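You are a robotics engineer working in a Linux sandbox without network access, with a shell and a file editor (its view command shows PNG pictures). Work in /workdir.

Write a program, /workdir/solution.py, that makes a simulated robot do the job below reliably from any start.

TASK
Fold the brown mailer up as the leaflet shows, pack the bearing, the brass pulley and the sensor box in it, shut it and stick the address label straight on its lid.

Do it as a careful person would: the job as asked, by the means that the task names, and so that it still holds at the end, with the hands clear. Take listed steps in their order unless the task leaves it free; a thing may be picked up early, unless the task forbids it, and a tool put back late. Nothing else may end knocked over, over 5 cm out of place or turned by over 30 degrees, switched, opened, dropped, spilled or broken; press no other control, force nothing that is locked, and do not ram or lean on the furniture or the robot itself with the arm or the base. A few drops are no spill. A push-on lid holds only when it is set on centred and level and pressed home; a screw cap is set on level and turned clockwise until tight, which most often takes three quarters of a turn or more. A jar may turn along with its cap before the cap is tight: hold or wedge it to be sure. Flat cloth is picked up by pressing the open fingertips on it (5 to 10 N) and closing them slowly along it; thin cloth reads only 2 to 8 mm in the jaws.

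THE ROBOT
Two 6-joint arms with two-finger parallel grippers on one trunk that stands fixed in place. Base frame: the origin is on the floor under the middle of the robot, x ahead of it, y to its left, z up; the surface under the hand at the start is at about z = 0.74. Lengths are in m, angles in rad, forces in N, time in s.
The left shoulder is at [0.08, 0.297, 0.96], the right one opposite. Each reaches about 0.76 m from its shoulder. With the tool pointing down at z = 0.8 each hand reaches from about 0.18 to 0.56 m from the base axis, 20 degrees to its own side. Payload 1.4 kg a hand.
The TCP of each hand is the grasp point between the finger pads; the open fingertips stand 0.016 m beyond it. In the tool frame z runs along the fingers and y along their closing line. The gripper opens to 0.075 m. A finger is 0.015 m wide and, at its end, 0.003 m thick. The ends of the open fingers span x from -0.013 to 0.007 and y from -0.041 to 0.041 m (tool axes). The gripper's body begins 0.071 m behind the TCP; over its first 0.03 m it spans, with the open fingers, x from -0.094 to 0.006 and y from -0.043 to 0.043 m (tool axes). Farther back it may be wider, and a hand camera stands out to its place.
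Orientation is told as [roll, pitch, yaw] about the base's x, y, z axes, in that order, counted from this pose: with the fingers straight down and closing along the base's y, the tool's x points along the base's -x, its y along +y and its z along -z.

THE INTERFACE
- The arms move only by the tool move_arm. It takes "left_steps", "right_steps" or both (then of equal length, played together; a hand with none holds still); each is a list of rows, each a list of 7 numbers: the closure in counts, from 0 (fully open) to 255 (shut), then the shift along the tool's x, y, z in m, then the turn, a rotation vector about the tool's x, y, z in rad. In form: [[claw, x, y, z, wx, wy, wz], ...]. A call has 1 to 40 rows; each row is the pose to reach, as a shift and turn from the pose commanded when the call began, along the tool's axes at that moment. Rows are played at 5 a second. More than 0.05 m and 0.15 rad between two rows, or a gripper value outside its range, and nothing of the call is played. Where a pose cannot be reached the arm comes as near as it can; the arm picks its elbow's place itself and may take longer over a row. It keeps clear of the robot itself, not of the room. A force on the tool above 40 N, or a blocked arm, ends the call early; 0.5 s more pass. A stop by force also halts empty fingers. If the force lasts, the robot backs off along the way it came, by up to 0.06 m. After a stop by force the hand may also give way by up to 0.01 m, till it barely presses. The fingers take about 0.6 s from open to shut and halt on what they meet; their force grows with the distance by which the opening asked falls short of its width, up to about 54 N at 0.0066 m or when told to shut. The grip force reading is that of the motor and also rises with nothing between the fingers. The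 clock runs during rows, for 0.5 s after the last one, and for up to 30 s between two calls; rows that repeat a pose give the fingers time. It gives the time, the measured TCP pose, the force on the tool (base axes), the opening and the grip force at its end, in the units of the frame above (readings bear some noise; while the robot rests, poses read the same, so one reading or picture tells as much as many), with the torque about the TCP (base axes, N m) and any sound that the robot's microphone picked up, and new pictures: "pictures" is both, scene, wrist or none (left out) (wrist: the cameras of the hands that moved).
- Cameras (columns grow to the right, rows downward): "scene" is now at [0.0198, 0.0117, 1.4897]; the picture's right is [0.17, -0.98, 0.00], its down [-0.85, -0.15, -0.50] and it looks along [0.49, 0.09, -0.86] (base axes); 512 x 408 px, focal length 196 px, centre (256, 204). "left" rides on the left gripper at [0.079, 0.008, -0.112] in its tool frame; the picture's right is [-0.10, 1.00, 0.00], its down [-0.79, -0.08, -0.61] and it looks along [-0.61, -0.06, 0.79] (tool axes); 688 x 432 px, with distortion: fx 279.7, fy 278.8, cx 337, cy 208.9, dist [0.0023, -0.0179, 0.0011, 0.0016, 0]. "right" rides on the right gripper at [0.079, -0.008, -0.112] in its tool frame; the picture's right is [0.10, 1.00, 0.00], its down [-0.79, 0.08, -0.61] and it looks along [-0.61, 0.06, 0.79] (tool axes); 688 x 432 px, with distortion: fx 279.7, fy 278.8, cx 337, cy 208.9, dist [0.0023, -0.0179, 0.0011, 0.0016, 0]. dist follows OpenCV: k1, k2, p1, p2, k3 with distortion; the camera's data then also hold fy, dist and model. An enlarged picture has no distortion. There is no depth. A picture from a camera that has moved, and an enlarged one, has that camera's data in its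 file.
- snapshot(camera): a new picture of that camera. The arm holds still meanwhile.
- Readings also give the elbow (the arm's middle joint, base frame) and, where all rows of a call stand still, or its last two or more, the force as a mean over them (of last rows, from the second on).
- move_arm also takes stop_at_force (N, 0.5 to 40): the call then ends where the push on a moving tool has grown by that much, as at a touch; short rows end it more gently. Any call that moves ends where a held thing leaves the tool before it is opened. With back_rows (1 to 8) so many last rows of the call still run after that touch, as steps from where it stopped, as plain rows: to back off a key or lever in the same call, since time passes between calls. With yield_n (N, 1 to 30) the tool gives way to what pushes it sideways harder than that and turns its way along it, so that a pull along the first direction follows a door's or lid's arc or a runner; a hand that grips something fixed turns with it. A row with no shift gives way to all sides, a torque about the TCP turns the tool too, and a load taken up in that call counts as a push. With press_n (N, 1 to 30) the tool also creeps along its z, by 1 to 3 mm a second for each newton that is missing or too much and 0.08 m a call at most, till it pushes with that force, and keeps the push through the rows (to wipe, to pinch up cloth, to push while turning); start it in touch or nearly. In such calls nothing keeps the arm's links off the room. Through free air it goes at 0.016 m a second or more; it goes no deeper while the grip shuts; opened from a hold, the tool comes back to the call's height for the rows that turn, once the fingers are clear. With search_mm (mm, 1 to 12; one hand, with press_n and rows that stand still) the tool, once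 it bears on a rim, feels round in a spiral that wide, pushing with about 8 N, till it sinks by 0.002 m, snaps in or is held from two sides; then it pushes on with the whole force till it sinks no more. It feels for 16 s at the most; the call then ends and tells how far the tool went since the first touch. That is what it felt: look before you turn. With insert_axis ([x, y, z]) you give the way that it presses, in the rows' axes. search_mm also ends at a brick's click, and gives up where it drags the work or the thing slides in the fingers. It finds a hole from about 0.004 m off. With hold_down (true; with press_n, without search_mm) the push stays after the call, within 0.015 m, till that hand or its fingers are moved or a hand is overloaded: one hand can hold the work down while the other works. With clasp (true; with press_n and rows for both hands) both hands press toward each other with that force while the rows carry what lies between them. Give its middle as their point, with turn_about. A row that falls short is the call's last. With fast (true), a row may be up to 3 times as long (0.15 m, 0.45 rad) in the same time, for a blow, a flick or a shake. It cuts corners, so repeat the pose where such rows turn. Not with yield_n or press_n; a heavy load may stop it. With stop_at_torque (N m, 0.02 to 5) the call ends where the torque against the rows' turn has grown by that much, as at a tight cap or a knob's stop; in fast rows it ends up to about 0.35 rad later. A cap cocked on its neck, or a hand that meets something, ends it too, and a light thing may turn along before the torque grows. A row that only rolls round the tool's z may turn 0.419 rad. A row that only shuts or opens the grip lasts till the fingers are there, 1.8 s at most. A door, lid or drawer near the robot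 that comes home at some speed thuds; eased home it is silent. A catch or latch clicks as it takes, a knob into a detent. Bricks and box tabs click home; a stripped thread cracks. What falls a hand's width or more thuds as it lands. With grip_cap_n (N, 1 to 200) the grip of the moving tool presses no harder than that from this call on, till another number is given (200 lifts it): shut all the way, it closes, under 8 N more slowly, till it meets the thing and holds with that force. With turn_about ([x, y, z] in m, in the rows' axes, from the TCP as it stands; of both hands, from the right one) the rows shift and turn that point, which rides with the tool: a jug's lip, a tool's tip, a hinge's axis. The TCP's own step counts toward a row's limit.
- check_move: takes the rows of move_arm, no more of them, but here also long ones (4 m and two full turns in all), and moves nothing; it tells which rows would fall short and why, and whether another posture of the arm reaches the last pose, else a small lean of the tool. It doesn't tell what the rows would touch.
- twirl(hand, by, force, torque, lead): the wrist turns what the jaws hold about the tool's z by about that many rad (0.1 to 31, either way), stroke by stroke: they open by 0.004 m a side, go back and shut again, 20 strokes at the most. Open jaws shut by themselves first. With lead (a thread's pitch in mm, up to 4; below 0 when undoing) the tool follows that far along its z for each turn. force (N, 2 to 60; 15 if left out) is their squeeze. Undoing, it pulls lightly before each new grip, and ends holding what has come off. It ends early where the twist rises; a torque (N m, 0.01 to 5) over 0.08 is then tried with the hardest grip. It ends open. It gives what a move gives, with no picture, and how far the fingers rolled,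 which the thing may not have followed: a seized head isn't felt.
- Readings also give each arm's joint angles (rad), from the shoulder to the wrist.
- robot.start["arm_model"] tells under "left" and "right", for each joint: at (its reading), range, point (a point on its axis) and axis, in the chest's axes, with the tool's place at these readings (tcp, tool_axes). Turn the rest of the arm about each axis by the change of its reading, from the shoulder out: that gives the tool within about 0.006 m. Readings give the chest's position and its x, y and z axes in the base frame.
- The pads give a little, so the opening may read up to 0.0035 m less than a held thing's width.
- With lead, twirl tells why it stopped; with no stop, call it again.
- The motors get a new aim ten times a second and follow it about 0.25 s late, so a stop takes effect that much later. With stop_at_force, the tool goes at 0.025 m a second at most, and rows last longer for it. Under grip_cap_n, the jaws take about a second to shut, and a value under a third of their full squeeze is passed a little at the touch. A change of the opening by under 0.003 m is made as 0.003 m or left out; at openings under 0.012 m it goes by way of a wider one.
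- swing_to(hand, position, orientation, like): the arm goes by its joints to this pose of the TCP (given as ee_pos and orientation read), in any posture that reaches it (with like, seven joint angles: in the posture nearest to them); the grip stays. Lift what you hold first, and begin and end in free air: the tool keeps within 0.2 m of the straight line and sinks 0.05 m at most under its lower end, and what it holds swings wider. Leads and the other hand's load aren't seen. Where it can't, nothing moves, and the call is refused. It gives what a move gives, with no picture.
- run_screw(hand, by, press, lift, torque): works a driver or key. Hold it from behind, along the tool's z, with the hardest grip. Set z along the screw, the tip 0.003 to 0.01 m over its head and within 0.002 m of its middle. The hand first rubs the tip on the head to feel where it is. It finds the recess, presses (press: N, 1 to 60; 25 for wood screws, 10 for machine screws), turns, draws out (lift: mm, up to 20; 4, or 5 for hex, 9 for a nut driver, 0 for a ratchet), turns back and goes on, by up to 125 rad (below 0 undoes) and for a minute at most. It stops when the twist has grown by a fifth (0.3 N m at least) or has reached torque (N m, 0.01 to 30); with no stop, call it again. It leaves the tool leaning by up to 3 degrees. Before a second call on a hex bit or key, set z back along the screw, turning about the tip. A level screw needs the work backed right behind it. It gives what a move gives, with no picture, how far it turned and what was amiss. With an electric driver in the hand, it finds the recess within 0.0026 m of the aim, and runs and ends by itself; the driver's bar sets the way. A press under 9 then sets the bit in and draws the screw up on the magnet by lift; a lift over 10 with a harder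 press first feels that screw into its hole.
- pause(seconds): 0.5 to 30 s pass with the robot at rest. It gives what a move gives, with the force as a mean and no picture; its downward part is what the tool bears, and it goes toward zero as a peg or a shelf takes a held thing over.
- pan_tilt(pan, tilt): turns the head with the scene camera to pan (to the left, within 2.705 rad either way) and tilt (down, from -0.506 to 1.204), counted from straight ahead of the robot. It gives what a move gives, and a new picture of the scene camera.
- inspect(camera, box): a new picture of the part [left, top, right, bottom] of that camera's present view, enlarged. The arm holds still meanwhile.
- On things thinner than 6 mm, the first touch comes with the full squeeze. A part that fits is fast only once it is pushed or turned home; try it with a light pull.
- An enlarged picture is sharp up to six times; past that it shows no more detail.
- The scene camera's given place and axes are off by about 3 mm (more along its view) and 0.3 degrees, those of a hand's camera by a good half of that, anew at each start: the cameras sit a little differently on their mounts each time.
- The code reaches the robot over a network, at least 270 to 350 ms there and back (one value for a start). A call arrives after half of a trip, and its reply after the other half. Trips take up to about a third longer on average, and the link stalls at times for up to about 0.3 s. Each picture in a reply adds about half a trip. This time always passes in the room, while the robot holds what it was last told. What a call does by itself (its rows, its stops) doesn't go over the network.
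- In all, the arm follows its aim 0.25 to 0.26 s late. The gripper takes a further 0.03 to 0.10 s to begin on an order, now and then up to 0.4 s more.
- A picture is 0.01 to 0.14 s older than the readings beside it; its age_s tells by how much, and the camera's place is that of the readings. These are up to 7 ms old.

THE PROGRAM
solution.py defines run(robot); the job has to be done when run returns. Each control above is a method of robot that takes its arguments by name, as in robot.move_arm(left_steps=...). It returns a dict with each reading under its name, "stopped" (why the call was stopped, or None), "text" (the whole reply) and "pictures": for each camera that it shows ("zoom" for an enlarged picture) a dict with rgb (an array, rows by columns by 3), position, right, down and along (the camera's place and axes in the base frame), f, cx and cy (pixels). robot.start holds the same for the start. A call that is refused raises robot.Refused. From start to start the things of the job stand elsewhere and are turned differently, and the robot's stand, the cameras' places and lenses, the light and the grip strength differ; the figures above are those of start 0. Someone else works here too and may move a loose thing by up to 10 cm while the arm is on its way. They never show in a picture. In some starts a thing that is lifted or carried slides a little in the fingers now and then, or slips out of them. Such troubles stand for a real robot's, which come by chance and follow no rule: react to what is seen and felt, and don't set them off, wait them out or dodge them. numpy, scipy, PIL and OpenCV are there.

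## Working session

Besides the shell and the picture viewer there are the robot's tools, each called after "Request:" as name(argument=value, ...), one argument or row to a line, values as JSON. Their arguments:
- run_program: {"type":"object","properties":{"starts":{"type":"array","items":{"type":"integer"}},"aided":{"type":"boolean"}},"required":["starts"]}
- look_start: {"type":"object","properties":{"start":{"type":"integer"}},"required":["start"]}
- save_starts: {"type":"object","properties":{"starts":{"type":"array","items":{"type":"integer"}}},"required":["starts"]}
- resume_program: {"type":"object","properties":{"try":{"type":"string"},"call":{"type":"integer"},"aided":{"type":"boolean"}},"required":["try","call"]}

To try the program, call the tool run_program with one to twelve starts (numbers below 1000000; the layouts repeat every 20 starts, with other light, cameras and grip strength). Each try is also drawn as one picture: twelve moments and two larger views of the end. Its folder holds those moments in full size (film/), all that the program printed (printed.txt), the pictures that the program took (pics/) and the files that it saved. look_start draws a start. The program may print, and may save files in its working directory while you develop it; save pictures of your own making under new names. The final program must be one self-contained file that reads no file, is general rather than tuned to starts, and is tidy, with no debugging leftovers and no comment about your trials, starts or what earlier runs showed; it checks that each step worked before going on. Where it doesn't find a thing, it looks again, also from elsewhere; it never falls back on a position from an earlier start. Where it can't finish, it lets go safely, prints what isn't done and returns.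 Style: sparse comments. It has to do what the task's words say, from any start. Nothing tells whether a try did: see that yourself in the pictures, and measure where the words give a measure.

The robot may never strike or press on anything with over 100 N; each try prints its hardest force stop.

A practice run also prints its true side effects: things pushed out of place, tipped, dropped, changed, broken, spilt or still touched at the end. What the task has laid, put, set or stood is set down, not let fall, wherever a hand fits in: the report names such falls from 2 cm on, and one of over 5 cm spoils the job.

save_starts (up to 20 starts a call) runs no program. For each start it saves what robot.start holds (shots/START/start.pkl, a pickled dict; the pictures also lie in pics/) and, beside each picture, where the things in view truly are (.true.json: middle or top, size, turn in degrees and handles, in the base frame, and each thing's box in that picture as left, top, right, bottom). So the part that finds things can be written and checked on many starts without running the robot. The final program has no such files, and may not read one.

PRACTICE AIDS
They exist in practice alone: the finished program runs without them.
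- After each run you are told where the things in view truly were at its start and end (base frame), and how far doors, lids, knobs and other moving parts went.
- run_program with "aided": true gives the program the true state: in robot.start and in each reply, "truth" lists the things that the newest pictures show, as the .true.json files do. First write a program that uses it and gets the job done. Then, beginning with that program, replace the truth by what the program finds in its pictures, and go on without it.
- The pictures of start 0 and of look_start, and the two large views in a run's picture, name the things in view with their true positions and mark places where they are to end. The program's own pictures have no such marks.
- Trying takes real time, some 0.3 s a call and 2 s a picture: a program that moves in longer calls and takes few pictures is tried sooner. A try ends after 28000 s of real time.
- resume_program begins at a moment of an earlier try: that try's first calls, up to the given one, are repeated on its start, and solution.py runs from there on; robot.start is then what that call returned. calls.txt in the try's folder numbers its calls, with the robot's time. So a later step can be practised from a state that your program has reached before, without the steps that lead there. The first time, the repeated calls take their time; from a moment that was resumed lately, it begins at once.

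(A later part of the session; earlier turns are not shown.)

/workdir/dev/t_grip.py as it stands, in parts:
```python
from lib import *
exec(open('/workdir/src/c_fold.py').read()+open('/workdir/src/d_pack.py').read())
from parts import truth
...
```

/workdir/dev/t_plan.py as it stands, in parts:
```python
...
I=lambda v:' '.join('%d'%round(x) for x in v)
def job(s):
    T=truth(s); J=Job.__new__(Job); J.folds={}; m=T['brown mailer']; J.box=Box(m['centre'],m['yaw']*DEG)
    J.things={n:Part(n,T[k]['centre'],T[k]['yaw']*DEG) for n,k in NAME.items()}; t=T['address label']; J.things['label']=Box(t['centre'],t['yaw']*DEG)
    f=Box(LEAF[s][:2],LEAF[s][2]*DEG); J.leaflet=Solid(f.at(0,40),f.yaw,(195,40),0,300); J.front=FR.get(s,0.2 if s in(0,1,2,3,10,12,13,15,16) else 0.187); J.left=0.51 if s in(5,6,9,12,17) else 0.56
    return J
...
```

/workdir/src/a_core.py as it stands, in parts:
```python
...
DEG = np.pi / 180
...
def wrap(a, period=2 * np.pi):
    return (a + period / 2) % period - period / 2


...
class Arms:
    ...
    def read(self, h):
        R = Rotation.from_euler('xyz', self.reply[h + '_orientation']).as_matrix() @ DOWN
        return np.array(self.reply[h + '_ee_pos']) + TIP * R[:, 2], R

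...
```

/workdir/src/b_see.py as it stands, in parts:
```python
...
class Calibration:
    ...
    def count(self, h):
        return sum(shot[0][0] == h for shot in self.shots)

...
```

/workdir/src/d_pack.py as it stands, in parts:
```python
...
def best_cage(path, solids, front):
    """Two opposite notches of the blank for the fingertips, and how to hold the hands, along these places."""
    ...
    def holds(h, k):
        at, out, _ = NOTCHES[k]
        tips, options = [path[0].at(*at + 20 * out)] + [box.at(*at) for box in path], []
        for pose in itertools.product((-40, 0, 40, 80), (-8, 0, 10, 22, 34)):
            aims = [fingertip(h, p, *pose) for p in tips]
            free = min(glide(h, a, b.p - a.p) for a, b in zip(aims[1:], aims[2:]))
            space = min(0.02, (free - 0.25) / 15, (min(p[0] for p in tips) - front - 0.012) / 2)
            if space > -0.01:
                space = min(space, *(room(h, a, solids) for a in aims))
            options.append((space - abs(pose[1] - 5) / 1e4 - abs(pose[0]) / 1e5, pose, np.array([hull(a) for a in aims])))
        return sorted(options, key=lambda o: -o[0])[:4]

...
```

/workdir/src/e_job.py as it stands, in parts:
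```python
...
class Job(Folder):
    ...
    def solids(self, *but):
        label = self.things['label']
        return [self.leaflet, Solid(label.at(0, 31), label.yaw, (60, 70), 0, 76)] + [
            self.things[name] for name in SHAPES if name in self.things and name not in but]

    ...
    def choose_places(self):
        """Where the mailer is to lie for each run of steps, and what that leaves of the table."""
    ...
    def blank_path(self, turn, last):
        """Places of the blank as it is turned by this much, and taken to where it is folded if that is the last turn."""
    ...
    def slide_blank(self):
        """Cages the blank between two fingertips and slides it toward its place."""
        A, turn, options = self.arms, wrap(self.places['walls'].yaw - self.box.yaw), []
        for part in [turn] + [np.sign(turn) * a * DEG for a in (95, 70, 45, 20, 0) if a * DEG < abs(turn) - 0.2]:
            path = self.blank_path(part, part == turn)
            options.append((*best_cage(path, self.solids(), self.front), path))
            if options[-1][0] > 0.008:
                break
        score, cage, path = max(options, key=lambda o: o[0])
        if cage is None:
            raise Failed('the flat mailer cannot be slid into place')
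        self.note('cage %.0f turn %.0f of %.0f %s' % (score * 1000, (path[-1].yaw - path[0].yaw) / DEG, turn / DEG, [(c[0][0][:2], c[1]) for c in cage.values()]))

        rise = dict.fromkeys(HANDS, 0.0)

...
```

```bash
cd /workdir; cat > dev/t_p2.py <<'EOF'
from t_plan import *
for s in (5,8):
    J=job(s); J.choose_places(); print(s,J.places['walls'].centre,J.places['walls'].yaw/DEG,J.box.centre,J.box.yaw/DEG)
    J.things={'label':J.things['label']}
    for k in range(2):
        turn=wrap(J.places['walls'].yaw-J.box.yaw); options=[]
        for part in [turn] + [np.sign(turn) * a * DEG for a in (95, 70, 45, 20, 0) if a * DEG < abs(turn) - 0.2]:
            path=J.blank_path(part,part==turn); sc,cage=best_cage(path,J.solids(),J.front); options.append((sc,path))
            print('  ',round(part/DEG),'%.1f'%(sc*1000),cage and ';'.join(I([*c[0][0][:2],*c[1]]) for c in cage.values()), [I([*b.centre[:2]*1000,b.yaw/DEG]) for b in path[::2]])
        J.box=max(options,key=lambda o:o[0])[1][-1]
EOF
cd dev; python3 t_p2.py
```

```text
5 [0.385 0.03  0.74 ] -98.0 [ 0.458 -0.097  0.74 ] -55.0
   -43 4.3 -138 58 0 0;138 -58 0 0 ['458 -97 -55', '413 -30 -58', '386 15 -76', '385 30 -98']
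   -20 25.0 -138 58 0 0;138 -58 0 0 ['458 -97 -55', '413 -31 -56', '386 14 -75']
   0 25.0 -138 58 0 0;138 -58 0 0 ['458 -97 -55', '392 1 -55']
   -23 4.3 -138 58 0 0;138 -58 0 0 ['386 14 -75', '385 28 -96']
   0 25.0 -138 58 0 0;138 -58 0 0 ['386 14 -75', '386 14 -75']
8 [0.395 0.03  0.74 ] -98.0 [ 0.468 -0.035  0.74 ] -59.00000000000001
   -39 7.6 -138 58 0 0;138 -58 0 0 ['468 -35 -59', '399 6 -63', '395 27 -94']
   -20 25.0 -138 58 0 0;138 -58 0 0 ['468 -35 -59', '400 4 -61']
   0 25.0 -138 58 0 0;138 -58 0 0 ['468 -35 -59', '400 3 -59']
   -19 7.6 -138 58 0 0;138 -58 0 0 ['395 16 -79']
   0 25.0 -138 58 0 0;138 -58 0 0 ['395 16 -79', '395 16 -79']
```

```bash
cd /workdir; python3 - <<'EOF'
def sub(f, a, b):
    s=open(f).read(); assert s.count(a)>=1, (f,a); open(f,'w').write(s.replace(a,b,1))
sub('src/d_pack.py',"(min(p[0] for p in tips) - front - 0.012) / 2)","min(p[0] for p in tips) - front - 0.01)")
sub('src/e_job.py',"""            options.append((*best_cage(path, self.solids(), self.front), path))
""","""            if part == turn or len(path) > 3:
                options.append((*best_cage(path, self.solids(), self.front), path))
""")
EOF
cd dev; python3 t_plan.py 5 8 | grep -v stay | cut -c1-200; cd ..; ./mk rub 'PEEK=("wall 1","pressed","rolled","flap","lowered","entered","unrolled","home","off","top bent")'
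```

```text
5 {'walls': '385 30 -98', 'right': '405 30 -90', 'left': '405 -10 -90'} 426 24 t 6.8
    [25: turn -20/-43 clear 33/54 -138 58 0 0;138 -58 0 0] [25: turn 0/-23 clear 87/87 -138 58 0 0;138 -58 0 0] [25: turn 0/-23 clear 87/87 -138 58 0 0;138 -58 0 0] [25: turn 0/-23 clear 87/87 -138 58
8 {'walls': '395 30 -98', 'right': '405 30 -90', 'left': '405 -10 -90'} 436 24 t 6.4
    [14: turn -39/-39 clear 41/74 -138 58 0 0;138 -58 0 0] t 1.4
```

Request:
run_program(
  starts=[41,42,43,44,46,47,48,49,50,51],
  aided=true,
)

```text
start 41: the program ran to its end; ended at 102 s after 39 calls; force stops 0; side effects: none; picture: runs/086_start41/film.png
truly, at the start (base frame, m): brown mailer middle [0.371, -0.027, 0.741], turned -99.0 degrees; bearing middle [0.399, 0.262, 0.749], turned -117.0 degrees; brown mailer inside top [0.375, -0.028, 0.743], turned -99.0 degrees; brass pulley middle [0.486, 0.278, 0.753], turned -111.0 degrees; sensor box middle [0.547, 0.114, 0.753], turned 149.0 degrees; address label middle [0.46, -0.329, 0.815], turned -91.0 degrees; brown mailer right front ear middle [0.278, -0.121, 0.741], turned to -0.0 degrees (shut 90.0, open 0.0); brown mailer right outer wall middle [0.353, -0.141, 0.741], turned to -0.0 degrees (shut 90.0, open 0.0); brown mailer right wall top middle [0.348, -0.17, 0.741], turned to -0.0 degrees (shut 90.0, open 0.0); brown mailer right inner wall middle [0.343, -0.199, 0.741], turned to -0.0 degrees (shut 90.0, open 0.0); brown mailer front wall middle [0.294, -0.015, 0.741], turned to 0.0 degrees (shut 90.0, open 0.0); brown mailer right back ear middle [0.43, -0.145, 0.741], turned to 0.0 degrees (shut 90.0, open 0.0); brown mailer left front ear middle [0.313, 0.091, 0.741], turned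 to -0.0 degrees (shut 90.0, open 0.0); brown mailer back wall middle [0.448, -0.04, 0.741], turned to -0.0 degrees (shut 90.0, open 0.0); brown mailer left inner wall middle [0.399, 0.144, 0.741], turned to -0.0 degrees (shut 90.0, open 0.0); brown mailer left wall top middle [0.394, 0.116, 0.741], turned to -0.0 degrees (shut 90.0, open 0.0)
truly, at the end (base frame, m): brown mailer middle [0.371, -0.027, 0.741], turned -99.0 degrees; brown mailer inside top [0.375, -0.028, 0.743], turned -99.0 degrees; brass pulley middle [0.486, 0.278, 0.753], turned -111.0 degrees; sensor box middle [0.504, 0.39, 0.753], turned -180.0 degrees; address label middle [0.46, -0.329, 0.815], turned -91.0 degrees; label feeder middle [0.504, -0.33, 0.777], turned -91.0 degrees; brown mailer right inner wall middle [0.343, -0.199, 0.741], turned to -0.0 degrees (shut 90.0, open 0.0); brown mailer right wall top middle [0.348, -0.17, 0.741], turned to -0.0 degrees (shut 90.0, open 0.0); brown mailer right outer wall middle [0.353, -0.141, 0.741], turned to -0.0 degrees (shut 90.0, open 0.0); brown mailer right front ear middle [0.278, -0.121, 0.741], turned to -0.0 degrees (shut 90.0, open 0.0)
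truly, parts that move: brown mailer right front ear turns from 90 (shut) to 0 (open) degrees: -0 at the start, -0 to -0 on the way, -0 at the end; brown mailer right outer wall turns from 90 (shut) to 0 (open) degrees: -0 at the start, -0 to -0 on the way, -0 at the end; brown mailer right wall top turns from 90 (shut) to 0 (open) degrees: -0 at the start, -0 to -0 on the way, -0 at the end; brown mailer right inner wall turns from 90 (shut) to 0 (open) degrees: -0 at the start, -0 to -0 on the way, -0 at the end; brown mailer front wall turns from 90 (shut) to 0 (open) degrees: 0 at the start, 0 to 0 on the way, 0 at the end; brown mailer right back ear turns from 90 (shut) to 0 (open) degrees: 0 at the start, 0 to 0 on the way, 0 at the end; brown mailer left front ear turns from 90 (shut) to 0 (open) degrees: -0 at the start, -0 to -0 on the way, -0 at the end; brown mailer back wall turns from 90 (shut) to 0 (open) degrees: -0 at the start, -0 to -0 on the way, -0 at the end

start 42: the program ran to its end; ended at 610 s after 224 calls; force stops 1, the hardest at 40 N; side effects: spares box front is still touched; picture: runs/086_start42/film.png
truly, at the start (base frame, m): brown mailer middle [0.414, 0.085, 0.741], turned 118.0 degrees; bearing middle [0.618, 0.146, 0.749], turned 36.0 degrees; brown mailer inside top [0.41, 0.083, 0.743], turned 118.0 degrees; brass pulley middle [0.481, 0.241, 0.753], turned -58.0 degrees; sensor box middle [0.449, 0.343, 0.753], turned 84.0 degrees; address label middle [0.565, -0.356, 0.815], turned -106.0 degrees; brown mailer right inner wall middle [0.331, 0.237, 0.741], turned to 0.0 degrees (shut 90.0, open 0.0); brown mailer right wall top middle [0.345, 0.212, 0.741], turned to -0.0 degrees (shut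 90.0, open 0.0); brown mailer lid middle [0.278, 0.011, 0.741], turned to -0.0 degrees (shut 90.0, open 0.0); brown mailer tuck flap middle [0.214, -0.024, 0.741], turned to -0.0 degrees (shut 90.0, open 0.0); brown mailer right outer wall middle [0.359, 0.186, 0.741], turned to -0.0 degrees (shut 90.0, open 0.0); brown mailer left lid wing middle [0.323, -0.074, 0.741], turned to 0.0 degrees (shut 90.0, open 0.0); brown mailer right back ear middle [0.295, 0.142, 0.741], turned to 0.0 degrees (shut 90.0, open 0.0); brown mailer back wall middle [0.345, 0.047, 0.741], turned to -0.0 degrees (shut 90.0, open 0.0); brown mailer right front ear middle [0.43, 0.215, 0.741], turned to -0.0 degrees (shut 90.0, open 0.0); brown mailer left back ear middle [0.398, -0.046, 0.741], turned to 0.0 degrees (shut 90.0, open 0.0)
truly, at the end (base frame, m): brown mailer middle [0.411, 0.024, 0.742], turned -91.0 degrees; brown mailer inside top [0.415, 0.024, 0.743], turned -91.0 degrees; brass pulley middle [0.558, 0.302, 0.753], turned -59.0 degrees; address label middle [0.565, -0.356, 0.815], turned -106.0 degrees; brown mailer left front ear middle [0.359, 0.132, 0.766], turned to -0.8 degrees (shut 90.0, open 0.0); brown mailer right front ear middle [0.366, -0.08, 0.767], turned to 25.8 degrees (shut 90.0, open 0.0); brown mailer front wall middle [0.358, 0.025, 0.768], turned to 85.7 degrees (shut 90.0, open 0.0); brown mailer left outer wall middle [0.413, 0.139, 0.742], turned to 0.9 degrees (shut 90.0, open 0.0); brown mailer right back ear middle [0.442, -0.064, 0.769], turned to 82.7 degrees (shut 90.0, open 0.0); brown mailer right lid wing middle [0.47, -0.073, 0.845], turned to 5.4 degrees (shut 90.0, open 0.0); brown mailer right inner wall middle [0.409, -0.126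, 0.777], turned to 27.6 degrees (shut 90.0, open 0.0); brown mailer right outer wall middle [0.41, -0.091, 0.744], turned to 5.3 degrees (shut 90.0, open 0.0); brown mailer left wall top middle [0.413, 0.169, 0.742], turned to 0.8 degrees (shut 90.0, open 0.0); brown mailer right wall top middle [0.409, -0.119, 0.749], turned to 45.9 degrees (shut 90.0, open 0.0); brown mailer lid middle [0.473, 0.023, 0.844], turned to 0.5 degrees (shut 90.0, open 0.0); brown mailer left back ear middle [0.471, 0.13, 0.766], turned to -11.8 degrees (shut 90.0, open 0.0)
truly, parts that move: brown mailer right inner wall turns from 90 (shut) to 0 (open) degrees: 0 at the start, 0 to 62.2 on the way, 27.6 at the end; brown mailer right wall top turns from 90 (shut) to 0 (open) degrees: -0 at the start, -0 to 109.7 on the way, 45.9 at the end; brown mailer lid turns from 90 (shut) to 0 (open) degrees: -0 at the start, -9.4 to 7 on the way, 0.5 at the end; brown mailer tuck flap turns from 90 (shut) to 0 (open) degrees: -0 at the start, -0 to 0.2 on the way, 0.2 at the end; brown mailer right outer wall turns from 90 (shut) to 0 (open) degrees: -0 at the start, -0.1 to 90.5 on the way, 5.3 at the end; brown mailer left lid wing turns from 90 (shut) to 0 (open) degrees: 0 at the start, 0 to 1.3 on the way, 1.2 at the end; brown mailer right back ear turns from 90 (shut) to 0 (open) degrees: 0 at the start, -15.2 to 158 on the way, 82.7 at the end; brown mailer back wall turns from 90 (shut) to 0 (open) degrees: -0 at the start, -0 to 148.9 on the way, 83.8 at the end

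start 43: the program ran to its end; ended at 464 s after 172 calls; force stops 0; side effects: spares box front is still touched; picture: runs/086_start43/film.png
truly, at the start (base frame, m): brown mailer middle [0.346, 0.071, 0.741], turned -114.0 degrees; bearing middle [0.549, 0.307, 0.749], turned -101.0 degrees; brown mailer inside top [0.35, 0.07, 0.743], turned -114.0 degrees; brass pulley middle [0.403, 0.308, 0.753], turned -56.0 degrees; sensor box middle [0.528, 0.426, 0.753], turned 89.0 degrees; address label middle [0.527, -0.271, 0.815], turned -124.0 degrees; brown mailer right wall top middle [0.287, -0.061, 0.741], turned to -0.0 degrees (shut 90.0, open 0.0); brown mailer right inner wall middle [0.275, -0.087, 0.741], turned to -0.0 degrees (shut 90.0, open 0.0); brown mailer right outer wall middle [0.299, -0.034, 0.741], turned to -0.0 degrees (shut 90.0, open 0.0); brown mailer right front ear middle [0.233, 0.005, 0.741], turned to -0.0 degrees (shut 90.0, open 0.0); brown mailer right back ear middle [0.372, -0.058, 0.741], turned to 0.0 degrees (shut 90.0, open 0.0); brown mailer front wall middle [0.275, 0.103, 0.741], turned to 0.0 degrees (shut 90.0, open 0.0); brown mailer back wall middle [0.418, 0.039, 0.741], turned to -0.0 degrees (shut 90.0, open 0.0); brown mailer right lid wing middle [0.449, -0.08, 0.741], turned to 0.0 degrees (shut 90.0, open 0.0); brown mailer lid middle [0.487, 0.008, 0.741], turned to -0.0 degrees (shut 90.0, open 0.0); brown mailer left front ear middle [0.32, 0.2, 0.741], turned to -0.0 degrees (shut 90.0, open 0.0)
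truly, at the end (base frame, m): brown mailer middle [0.412, 0.072, 0.742], turned -90.0 degrees; bearing middle [0.549, 0.307, 0.749], turned -101.0 degrees; brown mailer inside top [0.416, 0.072, 0.743], turned -90.0 degrees; address label middle [0.527, -0.271, 0.815], turned -124.0 degrees; brown mailer left front ear middle [0.359, 0.179, 0.767], turned to -1.1 degrees (shut 90.0, open 0.0); brown mailer right front ear middle [0.363, -0.035, 0.767], turned to 7.9 degrees (shut 90.0, open 0.0); brown mailer front wall middle [0.36, 0.072, 0.768], turned to 87.4 degrees (shut 90.0, open 0.0); brown mailer left outer wall middle [0.412, 0.187, 0.742], turned to 1.0 degrees (shut 90.0, open 0.0); brown mailer right back ear middle [0.445, -0.015, 0.769], turned to 86.3 degrees (shut 90.0, open 0.0); brown mailer right inner wall middle [0.413, -0.076, 0.773], turned to 65.3 degrees (shut 90.0, open 0.0); brown mailer right outer wall middle [0.413, -0.043, 0.743], turned to 3.2 degrees (shut 90.0, open 0.0); brown mailer right lid wing middle [0.478, -0.024, 0.844], turned to 0.8 degrees (shut 90.0, open 0.0); brown mailer right wall top middle [0.413, -0.073, 0.746], turned to 20.0 degrees (shut 90.0, open 0.0); brown mailer left wall top middle [0.412, 0.217, 0.743], turned to 0.9 degrees (shut 90.0, open 0.0); brown mailer left back ear middle [0.471, 0.179, 0.766], turned to -10.0 degrees (shut 90.0, open 0.0); brown mailer left inner wall middle [0.412, 0.246, 0.744], turned to 0.3 degrees (shut 90.0, open 0.0)
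truly, parts that move: brown mailer right wall top turns from 90 (shut) to 0 (open) degrees: -0 at the start, -0 to 43.3 on the way, 20 at the end; brown mailer right inner wall turns from 90 (shut) to 0 (open) degrees: -0 at the start, -0 to 125.7 on the way, 65.3 at the end; brown mailer right outer wall turns from 90 (shut) to 0 (open) degrees: -0 at the start, -0.2 to 19.9 on the way, 3.2 at the end; brown mailer right front ear turns from 90 (shut) to 0 (open) degrees: -0 at the start, -4.3 to 171 on the way, 7.9 at the end; brown mailer right back ear turns from 90 (shut) to 0 (open) degrees: 0 at the start, -25.8 to 166.2 on the way, 86.3 at the end; brown mailer front wall turns from 90 (shut) to 0 (open) degrees: 0 at the start, 0 to 137.5 on the way, 87.4 at the end; brown mailer back wall turns from 90 (shut) to 0 (open) degrees: -0 at the start, -0 to 147.7 on the way, 82.1 at the end; brown mailer right lid wing turns from 90 (shut) to 0 (open) degrees: 0 at the start, -25.7 to 47.6 on the way, 0.8 at the end

start 44: the program ran to its end; ended at 334 s after 122 calls; force stops 0; side effects: spares box front is still touched; spares box right front ear is still touched; spares box right side is still touched; picture: runs/086_start44/film.png
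truly, at the start (base frame, m): brown mailer middle [0.414, 0.144, 0.741], turned -146.0 degrees; bearing middle [0.24, 0.222, 0.749], turned 39.0 degrees; brown mailer inside top [0.416, 0.141, 0.743], turned -146.0 degrees; brass pulley middle [0.338, 0.364, 0.753], turned -146.0 degrees; sensor box middle [0.463, 0.382, 0.753], turned -165.0 degrees; address label middle [0.395, -0.251, 0.815], turned -87.0 degrees; brown mailer right inner wall middle [0.27, 0.046, 0.741], turned to -0.0 degrees (shut 90.0, open 0.0); brown mailer right wall top middle [0.294, 0.063, 0.741], turned to -0.0 degrees (shut 90.0, open 0.0); brown mailer right outer wall middle [0.319, 0.079, 0.741], turned to -0.0 degrees (shut 90.0, open 0.0); brown mailer right back ear middle [0.368, 0.02, 0.741], turned to 0.0 degrees (shut 90.0, open 0.0); brown mailer right front ear middle [0.282, 0.147, 0.741], turned to -0.0 degrees (shut 90.0, open 0.0); brown mailer right lid wing middle [0.422, -0.038, 0.741], turned to 0.0 degrees (shut 90.0, open 0.0); brown mailer back wall middle [0.458, 0.08, 0.741], turned to -0.0 degrees (shut 90.0, open 0.0); brown mailer front wall middle [0.37, 0.208, 0.741], turned to 0.0 degrees (shut 90.0, open 0.0); brown mailer lid middle [0.501, 0.016, 0.741], turned to -0.0 degrees (shut 90.0, open 0.0); brown mailer left front ear middle [0.46, 0.268, 0.741], turned to -0.0 degrees (shut 90.0, open 0.0)
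truly, at the end (base frame, m): brown mailer middle [0.344, 0.125, 0.741], turned -91.0 degrees; brown mailer inside top [0.348, 0.125, 0.743], turned -91.0 degrees; brass pulley middle [0.338, 0.364, 0.753], turned -146.0 degrees; sensor box middle [0.463, 0.382, 0.753], turned -165.0 degrees; brown mailer right outer wall middle [0.342, 0.01, 0.742], turned to 0.0 degrees (shut 90.0, open 0.0); brown mailer right front ear middle [0.31, 0.03, 0.767], turned to 62.4 degrees (shut 90.0, open 0.0); brown mailer right back ear middle [0.376, 0.035, 0.769], turned to 78.0 degrees (shut 90.0, open 0.0); brown mailer left front ear middle [0.292, 0.233, 0.767], turned to -1.2 degrees (shut 90.0, open 0.0); brown mailer right wall top middle [0.342, -0.02, 0.742], turned to 0.0 degrees (shut 90.0, open 0.0); brown mailer front wall middle [0.291, 0.126, 0.768], turned to 87.6 degrees (shut 90.0, open 0.0); brown mailer right inner wall middle [0.341, -0.049, 0.742], turned to 0.0 degrees (shut 90.0, open 0.0); brown mailer left outer wall middle [0.345, 0.24, 0.742], turned to 0.6 degrees (shut 90.0, open 0.0); brown mailer left wall top middle [0.345, 0.27, 0.742], turned to 1.1 degrees (shut 90.0, open 0.0); brown mailer right lid wing middle [0.406, 0.028, 0.844], turned to 0.6 degrees (shut 90.0, open 0.0); brown mailer back wall middle [0.399, 0.124, 0.768], turned to 82.5 degrees (shut 90.0, open 0.0); brown mailer left back ear middle [0.404, 0.231, 0.766], turned to -11.0 degrees (shut 90.0, open 0.0)
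truly, parts that move: brown mailer right inner wall turns from 90 (shut) to 0 (open) degrees: -0 at the start, -0 to -0 on the way, 0 at the end; brown mailer right wall top turns from 90 (shut) to 0 (open) degrees: -0 at the start, -0 to -0 on the way, 0 at the end; brown mailer right outer wall turns from 90 (shut) to 0 (open) degrees: -0 at the start, -0 to 1.1 on the way, 0 at the end; brown mailer right back ear turns from 90 (shut) to 0 (open) degrees: 0 at the start, -27.1 to 159.1 on the way, 78 at the end; brown mailer right front ear turns from 90 (shut) to 0 (open) degrees: -0 at the start, -5.1 to 169.7 on the way, 62.4 at the end; brown mailer right lid wing turns from 90 (shut) to 0 (open) degrees: 0 at the start, -25.9 to 47.3 on the way, 0.6 at the end; brown mailer back wall turns from 90 (shut) to 0 (open) degrees: -0 at the start, -0 to 148.2 on the way, 82.5 at the end; brown mailer front wall turns from 90 (shut) to 0 (open) degrees: 0 at the start, 0 to 137 on the way, 87.6 at the end

start 46: the program ran to its end; ended at 135 s after 53 calls; force stops 0; side effects: none; picture: runs/086_start46/film.png
truly, at the start (base frame, m): brown mailer middle [0.325, -0.153, 0.741], turned -30.0 degrees; bearing middle [0.208, 0.188, 0.749], turned -131.0 degrees; brown mailer inside top [0.327, -0.15, 0.743], turned -30.0 degrees; brass pulley middle [0.488, 0.132, 0.753], turned 132.0 degrees; sensor box middle [0.344, 0.209, 0.753], turned -94.0 degrees; address label middle [0.289, -0.435, 0.815], turned -121.0 degrees; brown mailer left lid wing middle [0.32, 0.029, 0.741], turned to 0.0 degrees (shut 90.0, open 0.0); brown mailer tuck flap middle [0.44, 0.043, 0.741], turned to -0.0 degrees (shut 90.0, open 0.0); brown mailer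 left back ear middle [0.271, -0.033, 0.741], turned to 0.0 degrees (shut 90.0, open 0.0); brown mailer lid middle [0.403, -0.02, 0.741], turned to -0.0 degrees (shut 90.0, open 0.0); brown mailer front wall middle [0.286, -0.221, 0.741], turned to 0.0 degrees (shut 90.0, open 0.0); brown mailer left outer wall middle [0.226, -0.095, 0.741], turned to -0.0 degrees (shut 90.0, open 0.0); brown mailer back wall middle [0.365, -0.086, 0.741], turned to -0.0 degrees (shut 90.0, open 0.0); brown mailer left front ear middle [0.194, -0.165, 0.741], turned to -0.0 degrees (shut 90.0, open 0.0); brown mailer left wall top middle [0.2, -0.08, 0.741], turned to -0.0 degrees (shut 90.0, open 0.0); brown mailer left inner wall middle [0.175, -0.066, 0.741], turned to -0.0 degrees (shut 90.0, open 0.0)
truly, at the end (base frame, m): brown mailer middle [0.325, -0.153, 0.741], turned -30.0 degrees; brown mailer inside top [0.327, -0.15, 0.743], turned -30.0 degrees; brass pulley middle [0.484, 0.435, 0.753], turned 157.0 degrees; sensor box middle [0.505, 0.315, 0.753], turned 179.0 degrees; address label middle [0.289, -0.435, 0.815], turned -121.0 degrees; label feeder middle [0.327, -0.457, 0.777], turned -121.0 degrees; brown mailer right front ear middle [0.379, -0.274, 0.741], turned to -0.0 degrees (shut 90.0, open 0.0); brown mailer front wall middle [0.286, -0.221, 0.741], turned to 0.0 degrees (shut 90.0, open 0.0); brown mailer right outer wall middle [0.424, -0.212, 0.741], turned to -0.0 degrees (shut 90.0, open 0.0); brown mailer right wall top middle [0.45, -0.227, 0.741], turned to -0.0 degrees (shut 90.0, open 0.0); brown mailer right inner wall middle [0.475, -0.241, 0.741], turned to -0.0 degrees (shut 90.0, open 0.0); brown mailer left front ear middle [0.194,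 -0.165, 0.741], turned to -0.0 degrees (shut 90.0, open 0.0)
truly, parts that move: brown mailer left lid wing turns from 90 (shut) to 0 (open) degrees: 0 at the start, 0 to 0 on the way, 0 at the end; brown mailer tuck flap turns from 90 (shut) to 0 (open) degrees: -0 at the start, -0 to -0 on the way, -0 at the end; brown mailer left back ear turns from 90 (shut) to 0 (open) degrees: 0 at the start, 0 to 0 on the way, 0 at the end; brown mailer lid turns from 90 (shut) to 0 (open) degrees: -0 at the start, -0 to -0 on the way, -0 at the end; brown mailer front wall turns from 90 (shut) to 0 (open) degrees: 0 at the start, 0 to 0 on the way, 0 at the end; brown mailer left outer wall turns from 90 (shut) to 0 (open) degrees: -0 at the start, -0 to -0 on the way, -0 at the end; brown mailer back wall turns from 90 (shut) to 0 (open) degrees: -0 at the start, -0 to -0 on the way, -0 at the end; brown mailer left front ear turns from 90 (shut) to 0 (open) degrees: -0 at the start, -0 to -0 on the way, -0 at the end

start 47: the program ran to its end; ended at 421 s after 140 calls; force stops 0; side effects: spares box front is still touched; spares box right front ear is still touched; spares box right inner is still touched; picture: runs/086_start47/film.png
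truly, at the start (base frame, m): brown mailer middle [0.345, -0.092, 0.741], turned 57.0 degrees; bearing middle [0.296, 0.19, 0.749], turned 116.0 degrees; brown mailer inside top [0.342, -0.09, 0.743], turned 57.0 degrees; brass pulley middle [0.367, 0.323, 0.753], turned -43.0 degrees; sensor box middle [0.546, 0.284, 0.753], turned 143.0 degrees; address label middle [0.501, -0.348, 0.815], turned -125.0 degrees; brown mailer back wall middle [0.279, -0.05, 0.741], turned to -0.0 degrees (shut 90.0, open 0.0); brown mailer left back ear middle [0.223, -0.141, 0.741], turned to 0.0 degrees (shut 90.0, open 0.0); brown mailer lid middle [0.215, -0.009, 0.741], turned to -0.0 degrees (shut 90.0, open 0.0); brown mailer right lid wing middle [0.266, 0.073, 0.741], turned to 0.0 degrees (shut 90.0, open 0.0); brown mailer left lid wing middle [0.162, -0.089, 0.741], turned to 0.0 degrees (shut 90.0, open 0.0); brown mailer right back ear middle [0.338, 0.04, 0.741], turned to 0.0 degrees (shut 90.0, open 0.0); brown mailer left outer wall middle [0.283, -0.189, 0.741], turned to -0.0 degrees (shut 90.0, open 0.0); brown mailer left wall top middle [0.267, -0.214, 0.741], turned to -0.0 degrees (shut 90.0, open 0.0); brown mailer tuck flap middle [0.154, 0.03, 0.741], turned to -0.0 degrees (shut 90.0, open 0.0); brown mailer front wall middle [0.41, -0.134, 0.741], turned to 0.0 degrees (shut 90.0, open 0.0)
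truly, at the end (base frame, m): brown mailer middle [0.403, 0.031, 0.742], turned -89.0 degrees; brown mailer inside top [0.407, 0.032, 0.744], turned -89.0 degrees; sensor box middle [0.546, 0.284, 0.753], turned 143.0 degrees; address label middle [0.501, -0.348, 0.815], turned -125.0 degrees; brown mailer right front ear middle [0.374, -0.06, 0.769], turned to 72.9 degrees (shut 90.0, open 0.0); brown mailer right inner wall middle [0.406, -0.086, 0.763], turned to -29.5 degrees (shut 90.0, open 0.0); brown mailer left front ear middle [0.348, 0.138, 0.766], turned to -1.0 degrees (shut 90.0, open 0.0); brown mailer right outer wall middle [0.406, -0.083, 0.742], turned to -2.8 degrees (shut 90.0, open 0.0); brown mailer right wall top middle [0.406, -0.106, 0.742], turned to 163.8 degrees (shut 90.0, open 0.0); brown mailer right back ear middle [0.438, -0.057, 0.771], turned to 77.8 degrees (shut 90.0, open 0.0); brown mailer front wall middle [0.351, 0.031, 0.769], turned to 88.4 degrees (shut 90.0, open 0.0); brown mailer left outer wall middle [0.4, 0.146, 0.742], turned to 1.3 degrees (shut 90.0, open 0.0); brown mailer left wall top middle [0.4, 0.176, 0.742], turned to 0.9 degrees (shut 90.0, open 0.0); brown mailer right lid wing middle [0.468, -0.062, 0.847], turned to 2.8 degrees (shut 90.0, open 0.0); brown mailer left back ear middle [0.457, 0.14, 0.766], turned to -5.3 degrees (shut 90.0, open 0.0); brown mailer left inner wall middle [0.399, 0.205, 0.743], turned to 0.3 degrees (shut 90.0, open 0.0)
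truly, parts that move: brown mailer back wall turns from 90 (shut) to 0 (open) degrees: -0 at the start, -0.1 to 144.3 on the way, 82.6 at the end; brown mailer left back ear turns from 90 (shut) to 0 (open) degrees: 0 at the start, -15.3 to 2.8 on the way, -5.3 at the end; brown mailer lid turns from 90 (shut) to 0 (open) degrees: -0 at the start, -5.5 to 6.9 on the way, 0.8 at the end; brown mailer right lid wing turns from 90 (shut) to 0 (open) degrees: 0 at the start, -23.5 to 47.9 on the way, 2.8 at the end; brown mailer left lid wing turns from 90 (shut) to 0 (open) degrees: 0 at the start, 0 to 1.3 on the way, 1.3 at the end; brown mailer right back ear turns from 90 (shut) to 0 (open) degrees: 0 at the start, -15.3 to 162.7 on the way, 77.8 at the end; brown mailer left outer wall turns from 90 (shut) to 0 (open) degrees: -0 at the start, -0.1 to 3.1 on the way, 1.3 at the end; brown mailer left wall top turns from 90 (shut) to 0 (open) degrees: -0 at the start, -0 to 1.2 on the way, 0.9 at the end

start 48: the program ran to its end; ended at 816 s after 334 calls; force stops 1, the hardest at 40 N; side effects: none; picture: runs/086_start48/film.png
truly, at the start (base frame, m): brown mailer middle [0.468, -0.035, 0.741], turned -59.0 degrees; bearing middle [0.593, 0.189, 0.749], turned -46.0 degrees; brown mailer inside top [0.471, -0.033, 0.743], turned -59.0 degrees; brass pulley middle [0.581, 0.311, 0.753], turned 48.0 degrees; sensor box middle [0.689, 0.276, 0.753], turned -101.0 degrees; address label middle [0.571, -0.355, 0.815], turned -59.0 degrees; brown mailer front wall middle [0.401, -0.075, 0.741], turned to 0.0 degrees (shut 90.0, open 0.0); brown mailer right front ear middle [0.457, -0.166, 0.741], turned to -0.0 degrees (shut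 90.0, open 0.0); brown mailer left front ear middle [0.347, 0.018, 0.741], turned to -0.0 degrees (shut 90.0, open 0.0); brown mailer right outer wall middle [0.527, -0.133, 0.741], turned to -0.0 degrees (shut 90.0, open 0.0); brown mailer left outer wall middle [0.409, 0.064, 0.741], turned to -0.0 degrees (shut 90.0, open 0.0); brown mailer right wall top middle [0.542, -0.159, 0.741], turned to -0.0 degrees (shut 90.0, open 0.0); brown mailer left wall top middle [0.394, 0.09, 0.741], turned to -0.0 degrees (shut 90.0, open 0.0); brown mailer right inner wall middle [0.557, -0.184, 0.741], turned to -0.0 degrees (shut 90.0, open 0.0); brown mailer left inner wall middle [0.379, 0.114, 0.741], turned to -0.0 degrees (shut 90.0, open 0.0); brown mailer back wall middle [0.535, 0.005, 0.741], turned to -0.0 degrees (shut 90.0, open 0.0)
truly, at the end (base frame, m): brown mailer middle [0.402, 0.01, 0.741], turned -90.0 degrees; brass pulley middle [0.384, -0.024, 0.756], turned 49.0 degrees; sensor box middle [0.407, 0.038, 0.756], turned 180.0 degrees; address label middle [0.4, -0.005, 0.832], turned -90.0 degrees
truly, parts that move: brown mailer front wall turns from 90 (shut) to 0 (open) degrees: 0 at the start, 0 to 137.1 on the way, 90.2 at the end; brown mailer right front ear turns from 90 (shut) to 0 (open) degrees: -0 at the start, -3.1 to 172 on the way, 89.4 at the end; brown mailer left front ear turns from 90 (shut) to 0 (open) degrees: -0 at the start, -1.5 to 165.6 on the way, 89.4 at the end; brown mailer right outer wall turns from 90 (shut) to 0 (open) degrees: -0 at the start, -0 to 90.5 on the way, 89.5 at the end; brown mailer left outer wall turns from 90 (shut) to 0 (open) degrees: -0 at the start, -0.1 to 90.5 on the way, 89.5 at the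 end; brown mailer right wall top turns from 90 (shut) to 0 (open) degrees: -0 at the start, -0 to 109.5 on the way, 80.8 at the end; brown mailer left wall top turns from 90 (shut) to 0 (open) degrees: -0 at the start, -0 to 113.2 on the way, 95 at the end; brown mailer right inner wall turns from 90 (shut) to 0 (open) degrees: -0 at the start, -0 to 118 on the way, 98.4 at the end

start 49: the program ran to its end; ended at 452 s after 160 calls; force stops 0; side effects: spares box front is still touched; spares box right front ear is still touched; spares box right inner is still touched; picture: runs/086_start49/film.png
truly, at the start (base frame, m): brown mailer middle [0.269, -0.191, 0.741], turned -70.0 degrees; bearing middle [0.401, 0.04, 0.749], turned -127.0 degrees; brown mailer inside top [0.273, -0.19, 0.743], turned -70.0 degrees; brass pulley middle [0.376, 0.17, 0.753], turned -142.0 degrees; sensor box middle [0.233, 0.256, 0.753], turned -110.0 degrees; address label middle [0.443, -0.44, 0.815], turned -113.0 degrees; brown mailer back wall middle [0.343, -0.164, 0.741], turned to -0.0 degrees (shut 90.0, open 0.0); brown mailer front wall middle [0.196, -0.218, 0.741], turned to 0.0 degrees (shut 90.0, open 0.0); brown mailer left outer wall middle [0.23, -0.083, 0.741], turned to -0.0 degrees (shut 90.0, open 0.0); brown mailer left back ear middle [0.304, -0.064, 0.741], turned to 0.0 degrees (shut 90.0, open 0.0); brown mailer right outer wall middle [0.309, -0.299, 0.741], turned to -0.0 degrees (shut 90.0, open 0.0); brown mailer right back ear middle [0.378, -0.265, 0.741], turned to 0.0 degrees (shut 90.0, open 0.0); brown mailer left wall top middle [0.219, -0.055, 0.741], turned to -0.0 degrees (shut 90.0, open 0.0); brown mailer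 lid middle [0.414, -0.138, 0.741], turned to -0.0 degrees (shut 90.0, open 0.0); brown mailer left front ear middle [0.16, -0.117, 0.741], turned to -0.0 degrees (shut 90.0, open 0.0); brown mailer right front ear middle [0.234, -0.318, 0.741], turned to -0.0 degrees (shut 90.0, open 0.0)
truly, at the end (base frame, m): brown mailer middle [0.402, 0.027, 0.741], turned -90.0 degrees; brown mailer inside top [0.406, 0.027, 0.743], turned -90.0 degrees; sensor box middle [0.233, 0.256, 0.753], turned -110.0 degrees; brown mailer right front ear middle [0.37, -0.064, 0.768], turned to 75.0 degrees (shut 90.0, open 0.0); brown mailer right inner wall middle [0.402, -0.083, 0.78], turned to -35.8 degrees (shut 90.0, open 0.0); brown mailer left front ear middle [0.35, 0.134, 0.767], turned to -1.0 degrees (shut 90.0, open 0.0); brown mailer right outer wall middle [0.401, -0.086, 0.753], turned to 24.4 degrees (shut 90.0, open 0.0); brown mailer right wall top middle [0.401, -0.106, 0.764], turned to 152.8 degrees (shut 90.0, open 0.0); brown mailer front wall middle [0.349, 0.027, 0.768], turned to 87.0 degrees (shut 90.0, open 0.0); brown mailer right back ear middle [0.435, -0.06, 0.769], turned to 84.6 degrees (shut 90.0, open 0.0); brown mailer left outer wall middle [0.403, 0.142, 0.742], turned to 0.9 degrees (shut 90.0, open 0.0); brown mailer left wall top middle [0.403, 0.172, 0.742], turned to 0.9 degrees (shut 90.0, open 0.0); brown mailer right lid wing middle [0.466, -0.07, 0.844], turned to 2.9 degrees (shut 90.0, open 0.0); brown mailer left back ear middle [0.458, 0.134, 0.766], turned to -1.5 degrees (shut 90.0, open 0.0); brown mailer left inner wall middle [0.403, 0.201, 0.743], turned to 0.1 degrees (shut 90.0, open 0.0); brown mailer back wall middle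 [0.457, 0.026, 0.768], turned to 82.0 degrees (shut 90.0, open 0.0)
truly, parts that move: brown mailer back wall turns from 90 (shut) to 0 (open) degrees: -0 at the start, -0 to 142.7 on the way, 82 at the end; brown mailer front wall turns from 90 (shut) to 0 (open) degrees: 0 at the start, 0 to 138 on the way, 87 at the end; brown mailer left outer wall turns from 90 (shut) to 0 (open) degrees: -0 at the start, -0.1 to 2.9 on the way, 0.9 at the end; brown mailer left back ear turns from 90 (shut) to 0 (open) degrees: 0 at the start, -12.3 to 2.3 on the way, -1.5 at the end; brown mailer right outer wall turns from 90 (shut) to 0 (open) degrees: -0 at the start, -0 to 90.5 on the way, 24.4 at the end; brown mailer right back ear turns from 90 (shut) to 0 (open) degrees: 0 at the start, -12.3 to 162.7 on the way, 84.6 at the end; brown mailer left wall top turns from 90 (shut) to 0 (open) degrees: -0 at the start, -0 to 1.1 on the way, 0.9 at the end; brown mailer lid turns from 90 (shut) to 0 (open) degrees: -0 at the start, -4.5 to 6.4 on the way, 0.3 at the end

start 50: the program ran to its end; ended at 448 s after 171 calls; force stops 1, the hardest at 40 N; side effects: none; picture: runs/086_start50/film.png
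truly, at the start (base frame, m): brown mailer middle [0.374, 0.086, 0.741], turned 124.0 degrees; bearing middle [0.56, 0.428, 0.749], turned -11.0 degrees; brown mailer inside top [0.37, 0.084, 0.743], turned 124.0 degrees; brass pulley middle [0.284, 0.304, 0.753], turned 104.0 degrees; sensor box middle [0.511, 0.253, 0.753], turned -22.0 degrees; address label middle [0.566, -0.249, 0.815], turned -115.0 degrees; brown mailer right inner wall middle [0.276, 0.23, 0.741], turned to 0.0 degrees (shut 90.0, open 0.0); brown mailer right wall top middle [0.292, 0.206, 0.741], turned to 0.0 degrees (shut 90.0, open 0.0); brown mailer lid middle [0.246, -0.001, 0.741], turned to -0.0 degrees (shut 90.0, open 0.0); brown mailer left lid wing middle [0.3, -0.081, 0.741], turned to 0.0 degrees (shut 90.0, open 0.0); brown mailer right outer wall middle [0.309, 0.181, 0.741], turned to -0.0 degrees (shut 90.0, open 0.0); brown mailer right front ear middle [0.376, 0.218, 0.741], turned to -0.0 degrees (shut 90.0, open 0.0); brown mailer tuck flap middle [0.186, -0.042, 0.741], turned to -0.0 degrees (shut 90.0, open 0.0); brown mailer back wall middle [0.309, 0.042, 0.741], turned to -0.0 degrees (shut 90.0, open 0.0); brown mailer left back ear middle [0.371, -0.045, 0.741], turned to 0.0 degrees (shut 90.0, open 0.0); brown mailer right back ear middle [0.25, 0.132, 0.741], turned to 0.0 degrees (shut 90.0, open 0.0)
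truly, at the end (base frame, m): brown mailer middle [0.39, 0.134, 0.742], turned -99.0 degrees; brown mailer inside top [0.394, 0.133, 0.743], turned -99.0 degrees; brass pulley middle [0.434, 0.382, 0.753], turned 134.0 degrees; sensor box middle [0.533, 0.323, 0.753], turned 0.0 degrees; brown mailer right inner wall middle [0.364, -0.038, 0.742], turned to 0.0 degrees (shut 90.0, open 0.0); brown mailer right wall top middle [0.368, -0.009, 0.742], turned to -0.0 degrees (shut 90.0, open 0.0); brown mailer right front ear middle [0.299, 0.043, 0.754], turned to 34.6 degrees (shut 90.0, open 0.0); brown mailer right outer wall middle [0.373, 0.02, 0.742], turned to 0.0 degrees (shut 90.0, open 0.0); brown mailer back wall middle [0.468, 0.122, 0.742], turned to -0.0 degrees (shut 90.0, open 0.0); brown mailer left back ear middle [0.482, 0.228, 0.742], turned to 0.2 degrees (shut 90.0, open 0.0); brown mailer left outer wall middle [0.408, 0.248, 0.742], turned to -0.0 degrees (shut 90.0, open 0.0); brown mailer left wall top middle [0.412, 0.277, 0.742], turned to 0.5 degrees (shut 90.0, open 0.0); brown mailer front wall middle [0.314, 0.146, 0.742], turned to 0.0 degrees (shut 90.0, open 0.0); brown mailer lid middle [0.543, 0.11, 0.742], turned to -0.0 degrees (shut 90.0, open 0.0); brown mailer left front ear middle [0.331, 0.251, 0.742], turned to 0.3 degrees (shut 90.0, open 0.0); brown mailer left lid wing middle [0.558, 0.205, 0.742], turned to 0.2 degrees (shut 90.0, open 0.0)
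truly, parts that move: brown mailer right inner wall turns from 90 (shut) to 0 (open) degrees: 0 at the start, -0.1 to 0.1 on the way, 0 at the end; brown mailer right wall top turns from 90 (shut) to 0 (open) degrees: 0 at the start, -0.1 to 0.5 on the way, -0 at the end; brown mailer lid turns from 90 (shut) to 0 (open) degrees: -0 at the start, -0 to -0 on the way, -0 at the end; brown mailer left lid wing turns from 90 (shut) to 0 (open) degrees: 0 at the start, 0 to 0.2 on the way, 0.2 at the end; brown mailer right outer wall turns from 90 (shut) to 0 (open) degrees: -0 at the start, -0.1 to 0.3 on the way, 0 at the end; brown mailer right front ear turns from 90 (shut) to 0 (open) degrees: -0 at the start, -0.1 to 46.4 on the way, 34.6 at the end; brown mailer tuck flap turns from 90 (shut) to 0 (open) degrees: -0 at the start, -0 to 0.1 on the way, 0.1 at the end; brown mailer back wall turns from 90 (shut) to 0 (open) degrees: -0 at the start, -0.1 to -0 on the way, -0 at the end

start 51: the program ran to its end; ended at 456 s after 171 calls; force stops 0; side effects: spares box front is still touched; picture: runs/086_start51/film.png
truly, at the start (base frame, m): brown mailer middle [0.337, -0.068, 0.741], turned -50.0 degrees; bearing middle [0.559, 0.181, 0.749], turned -95.0 degrees; brown mailer inside top [0.341, -0.065, 0.743], turned -50.0 degrees; brass pulley middle [0.466, 0.296, 0.753], turned 82.0 degrees; sensor box middle [0.289, 0.284, 0.753], turned -6.0 degrees; address label middle [0.537, -0.417, 0.815], turned -69.0 degrees; brown mailer front wall middle [0.278, -0.118, 0.741], turned to 0.0 degrees (shut 90.0, open 0.0); brown mailer back wall middle [0.398, -0.018, 0.741], turned to -0.0 degrees (shut 90.0, open 0.0);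 brown mailer right outer wall middle [0.411, -0.156, 0.741], turned to -0.0 degrees (shut 90.0, open 0.0); brown mailer right front ear middle [0.347, -0.199, 0.741], turned to -0.0 degrees (shut 90.0, open 0.0); brown mailer left front ear middle [0.21, -0.034, 0.741], turned to -0.0 degrees (shut 90.0, open 0.0); brown mailer left outer wall middle [0.264, 0.021, 0.741], turned to -0.0 degrees (shut 90.0, open 0.0); brown mailer right wall top middle [0.43, -0.179, 0.741], turned to -0.0 degrees (shut 90.0, open 0.0); brown mailer left back ear middle [0.328, 0.064, 0.741], turned to 0.0 degrees (shut 90.0, open 0.0); brown mailer right back ear middle [0.465, -0.102, 0.741], turned to 0.0 degrees (shut 90.0, open 0.0); brown mailer left lid wing middle [0.396, 0.105, 0.741], turned to 0.0 degrees (shut 90.0, open 0.0)
truly, at the end (base frame, m): brown mailer middle [0.402, 0.025, 0.742], turned -91.0 degrees; brown mailer inside top [0.406, 0.025, 0.743], turned -91.0 degrees; address label middle [0.537, -0.417, 0.815], turned -69.0 degrees; brown mailer left front ear middle [0.35, 0.133, 0.767], turned to -1.1 degrees (shut 90.0, open 0.0); brown mailer right front ear middle [0.349, -0.082, 0.767], turned to 2.0 degrees (shut 90.0, open 0.0); brown mailer front wall middle [0.349, 0.026, 0.768], turned to 87.8 degrees (shut 90.0, open 0.0); brown mailer right inner wall middle [0.401, -0.111, 0.775], turned to 45.7 degrees (shut 90.0, open 0.0); brown mailer left outer wall middle [0.403, 0.14, 0.742], turned to 1.0 degrees (shut 90.0, open 0.0); brown mailer right back ear middle [0.435, -0.063, 0.77], turned to 83.1 degrees (shut 90.0, open 0.0); brown mailer right outer wall middle [0.401, -0.09, 0.743], turned to 2.9 degrees (shut 90.0, open 0.0); brown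 mailer right wall top middle [0.401, -0.118, 0.747], turned to 59.7 degrees (shut 90.0, open 0.0); brown mailer left wall top middle [0.403, 0.17, 0.742], turned to 0.7 degrees (shut 90.0, open 0.0); brown mailer right lid wing middle [0.471, -0.072, 0.844], turned to 0.6 degrees (shut 90.0, open 0.0); brown mailer left back ear middle [0.462, 0.132, 0.766], turned to -7.8 degrees (shut 90.0, open 0.0); brown mailer left inner wall middle [0.403, 0.199, 0.743], turned to 0.0 degrees (shut 90.0, open 0.0); brown mailer back wall middle [0.458, 0.025, 0.768], turned to 79.5 degrees (shut 90.0, open 0.0)
truly, parts that move: brown mailer front wall turns from 90 (shut) to 0 (open) degrees: 0 at the start, 0 to 137.5 on the way, 87.8 at the end; brown mailer back wall turns from 90 (shut) to 0 (open) degrees: -0 at the start, -0 to 146.3 on the way, 79.5 at the end; brown mailer right outer wall turns from 90 (shut) to 0 (open) degrees: -0 at the start, -0.1 to 90.5 on the way, 2.9 at the end; brown mailer right front ear turns from 90 (shut) to 0 (open) degrees: -0 at the start, -4.4 to 169.5 on the way, 2 at the end; brown mailer left front ear turns from 90 (shut) to 0 (open) degrees: -0 at the start, -2.5 to -0 on the way, -1.1 at the end; brown mailer left outer wall turns from 90 (shut) to 0 (open) degrees: -0 at the start, -0.1 to 2.2 on the way, 1 at the end; brown mailer right wall top turns from 90 (shut) to 0 (open) degrees: -0 at the start, -0 to 111.5 on the way, 59.7 at the end; brown mailer left back ear turns from 90 (shut) to 0 (open) degrees: 0 at the start, -21.2 to 1.1 on the way, -7.8 at the end
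```

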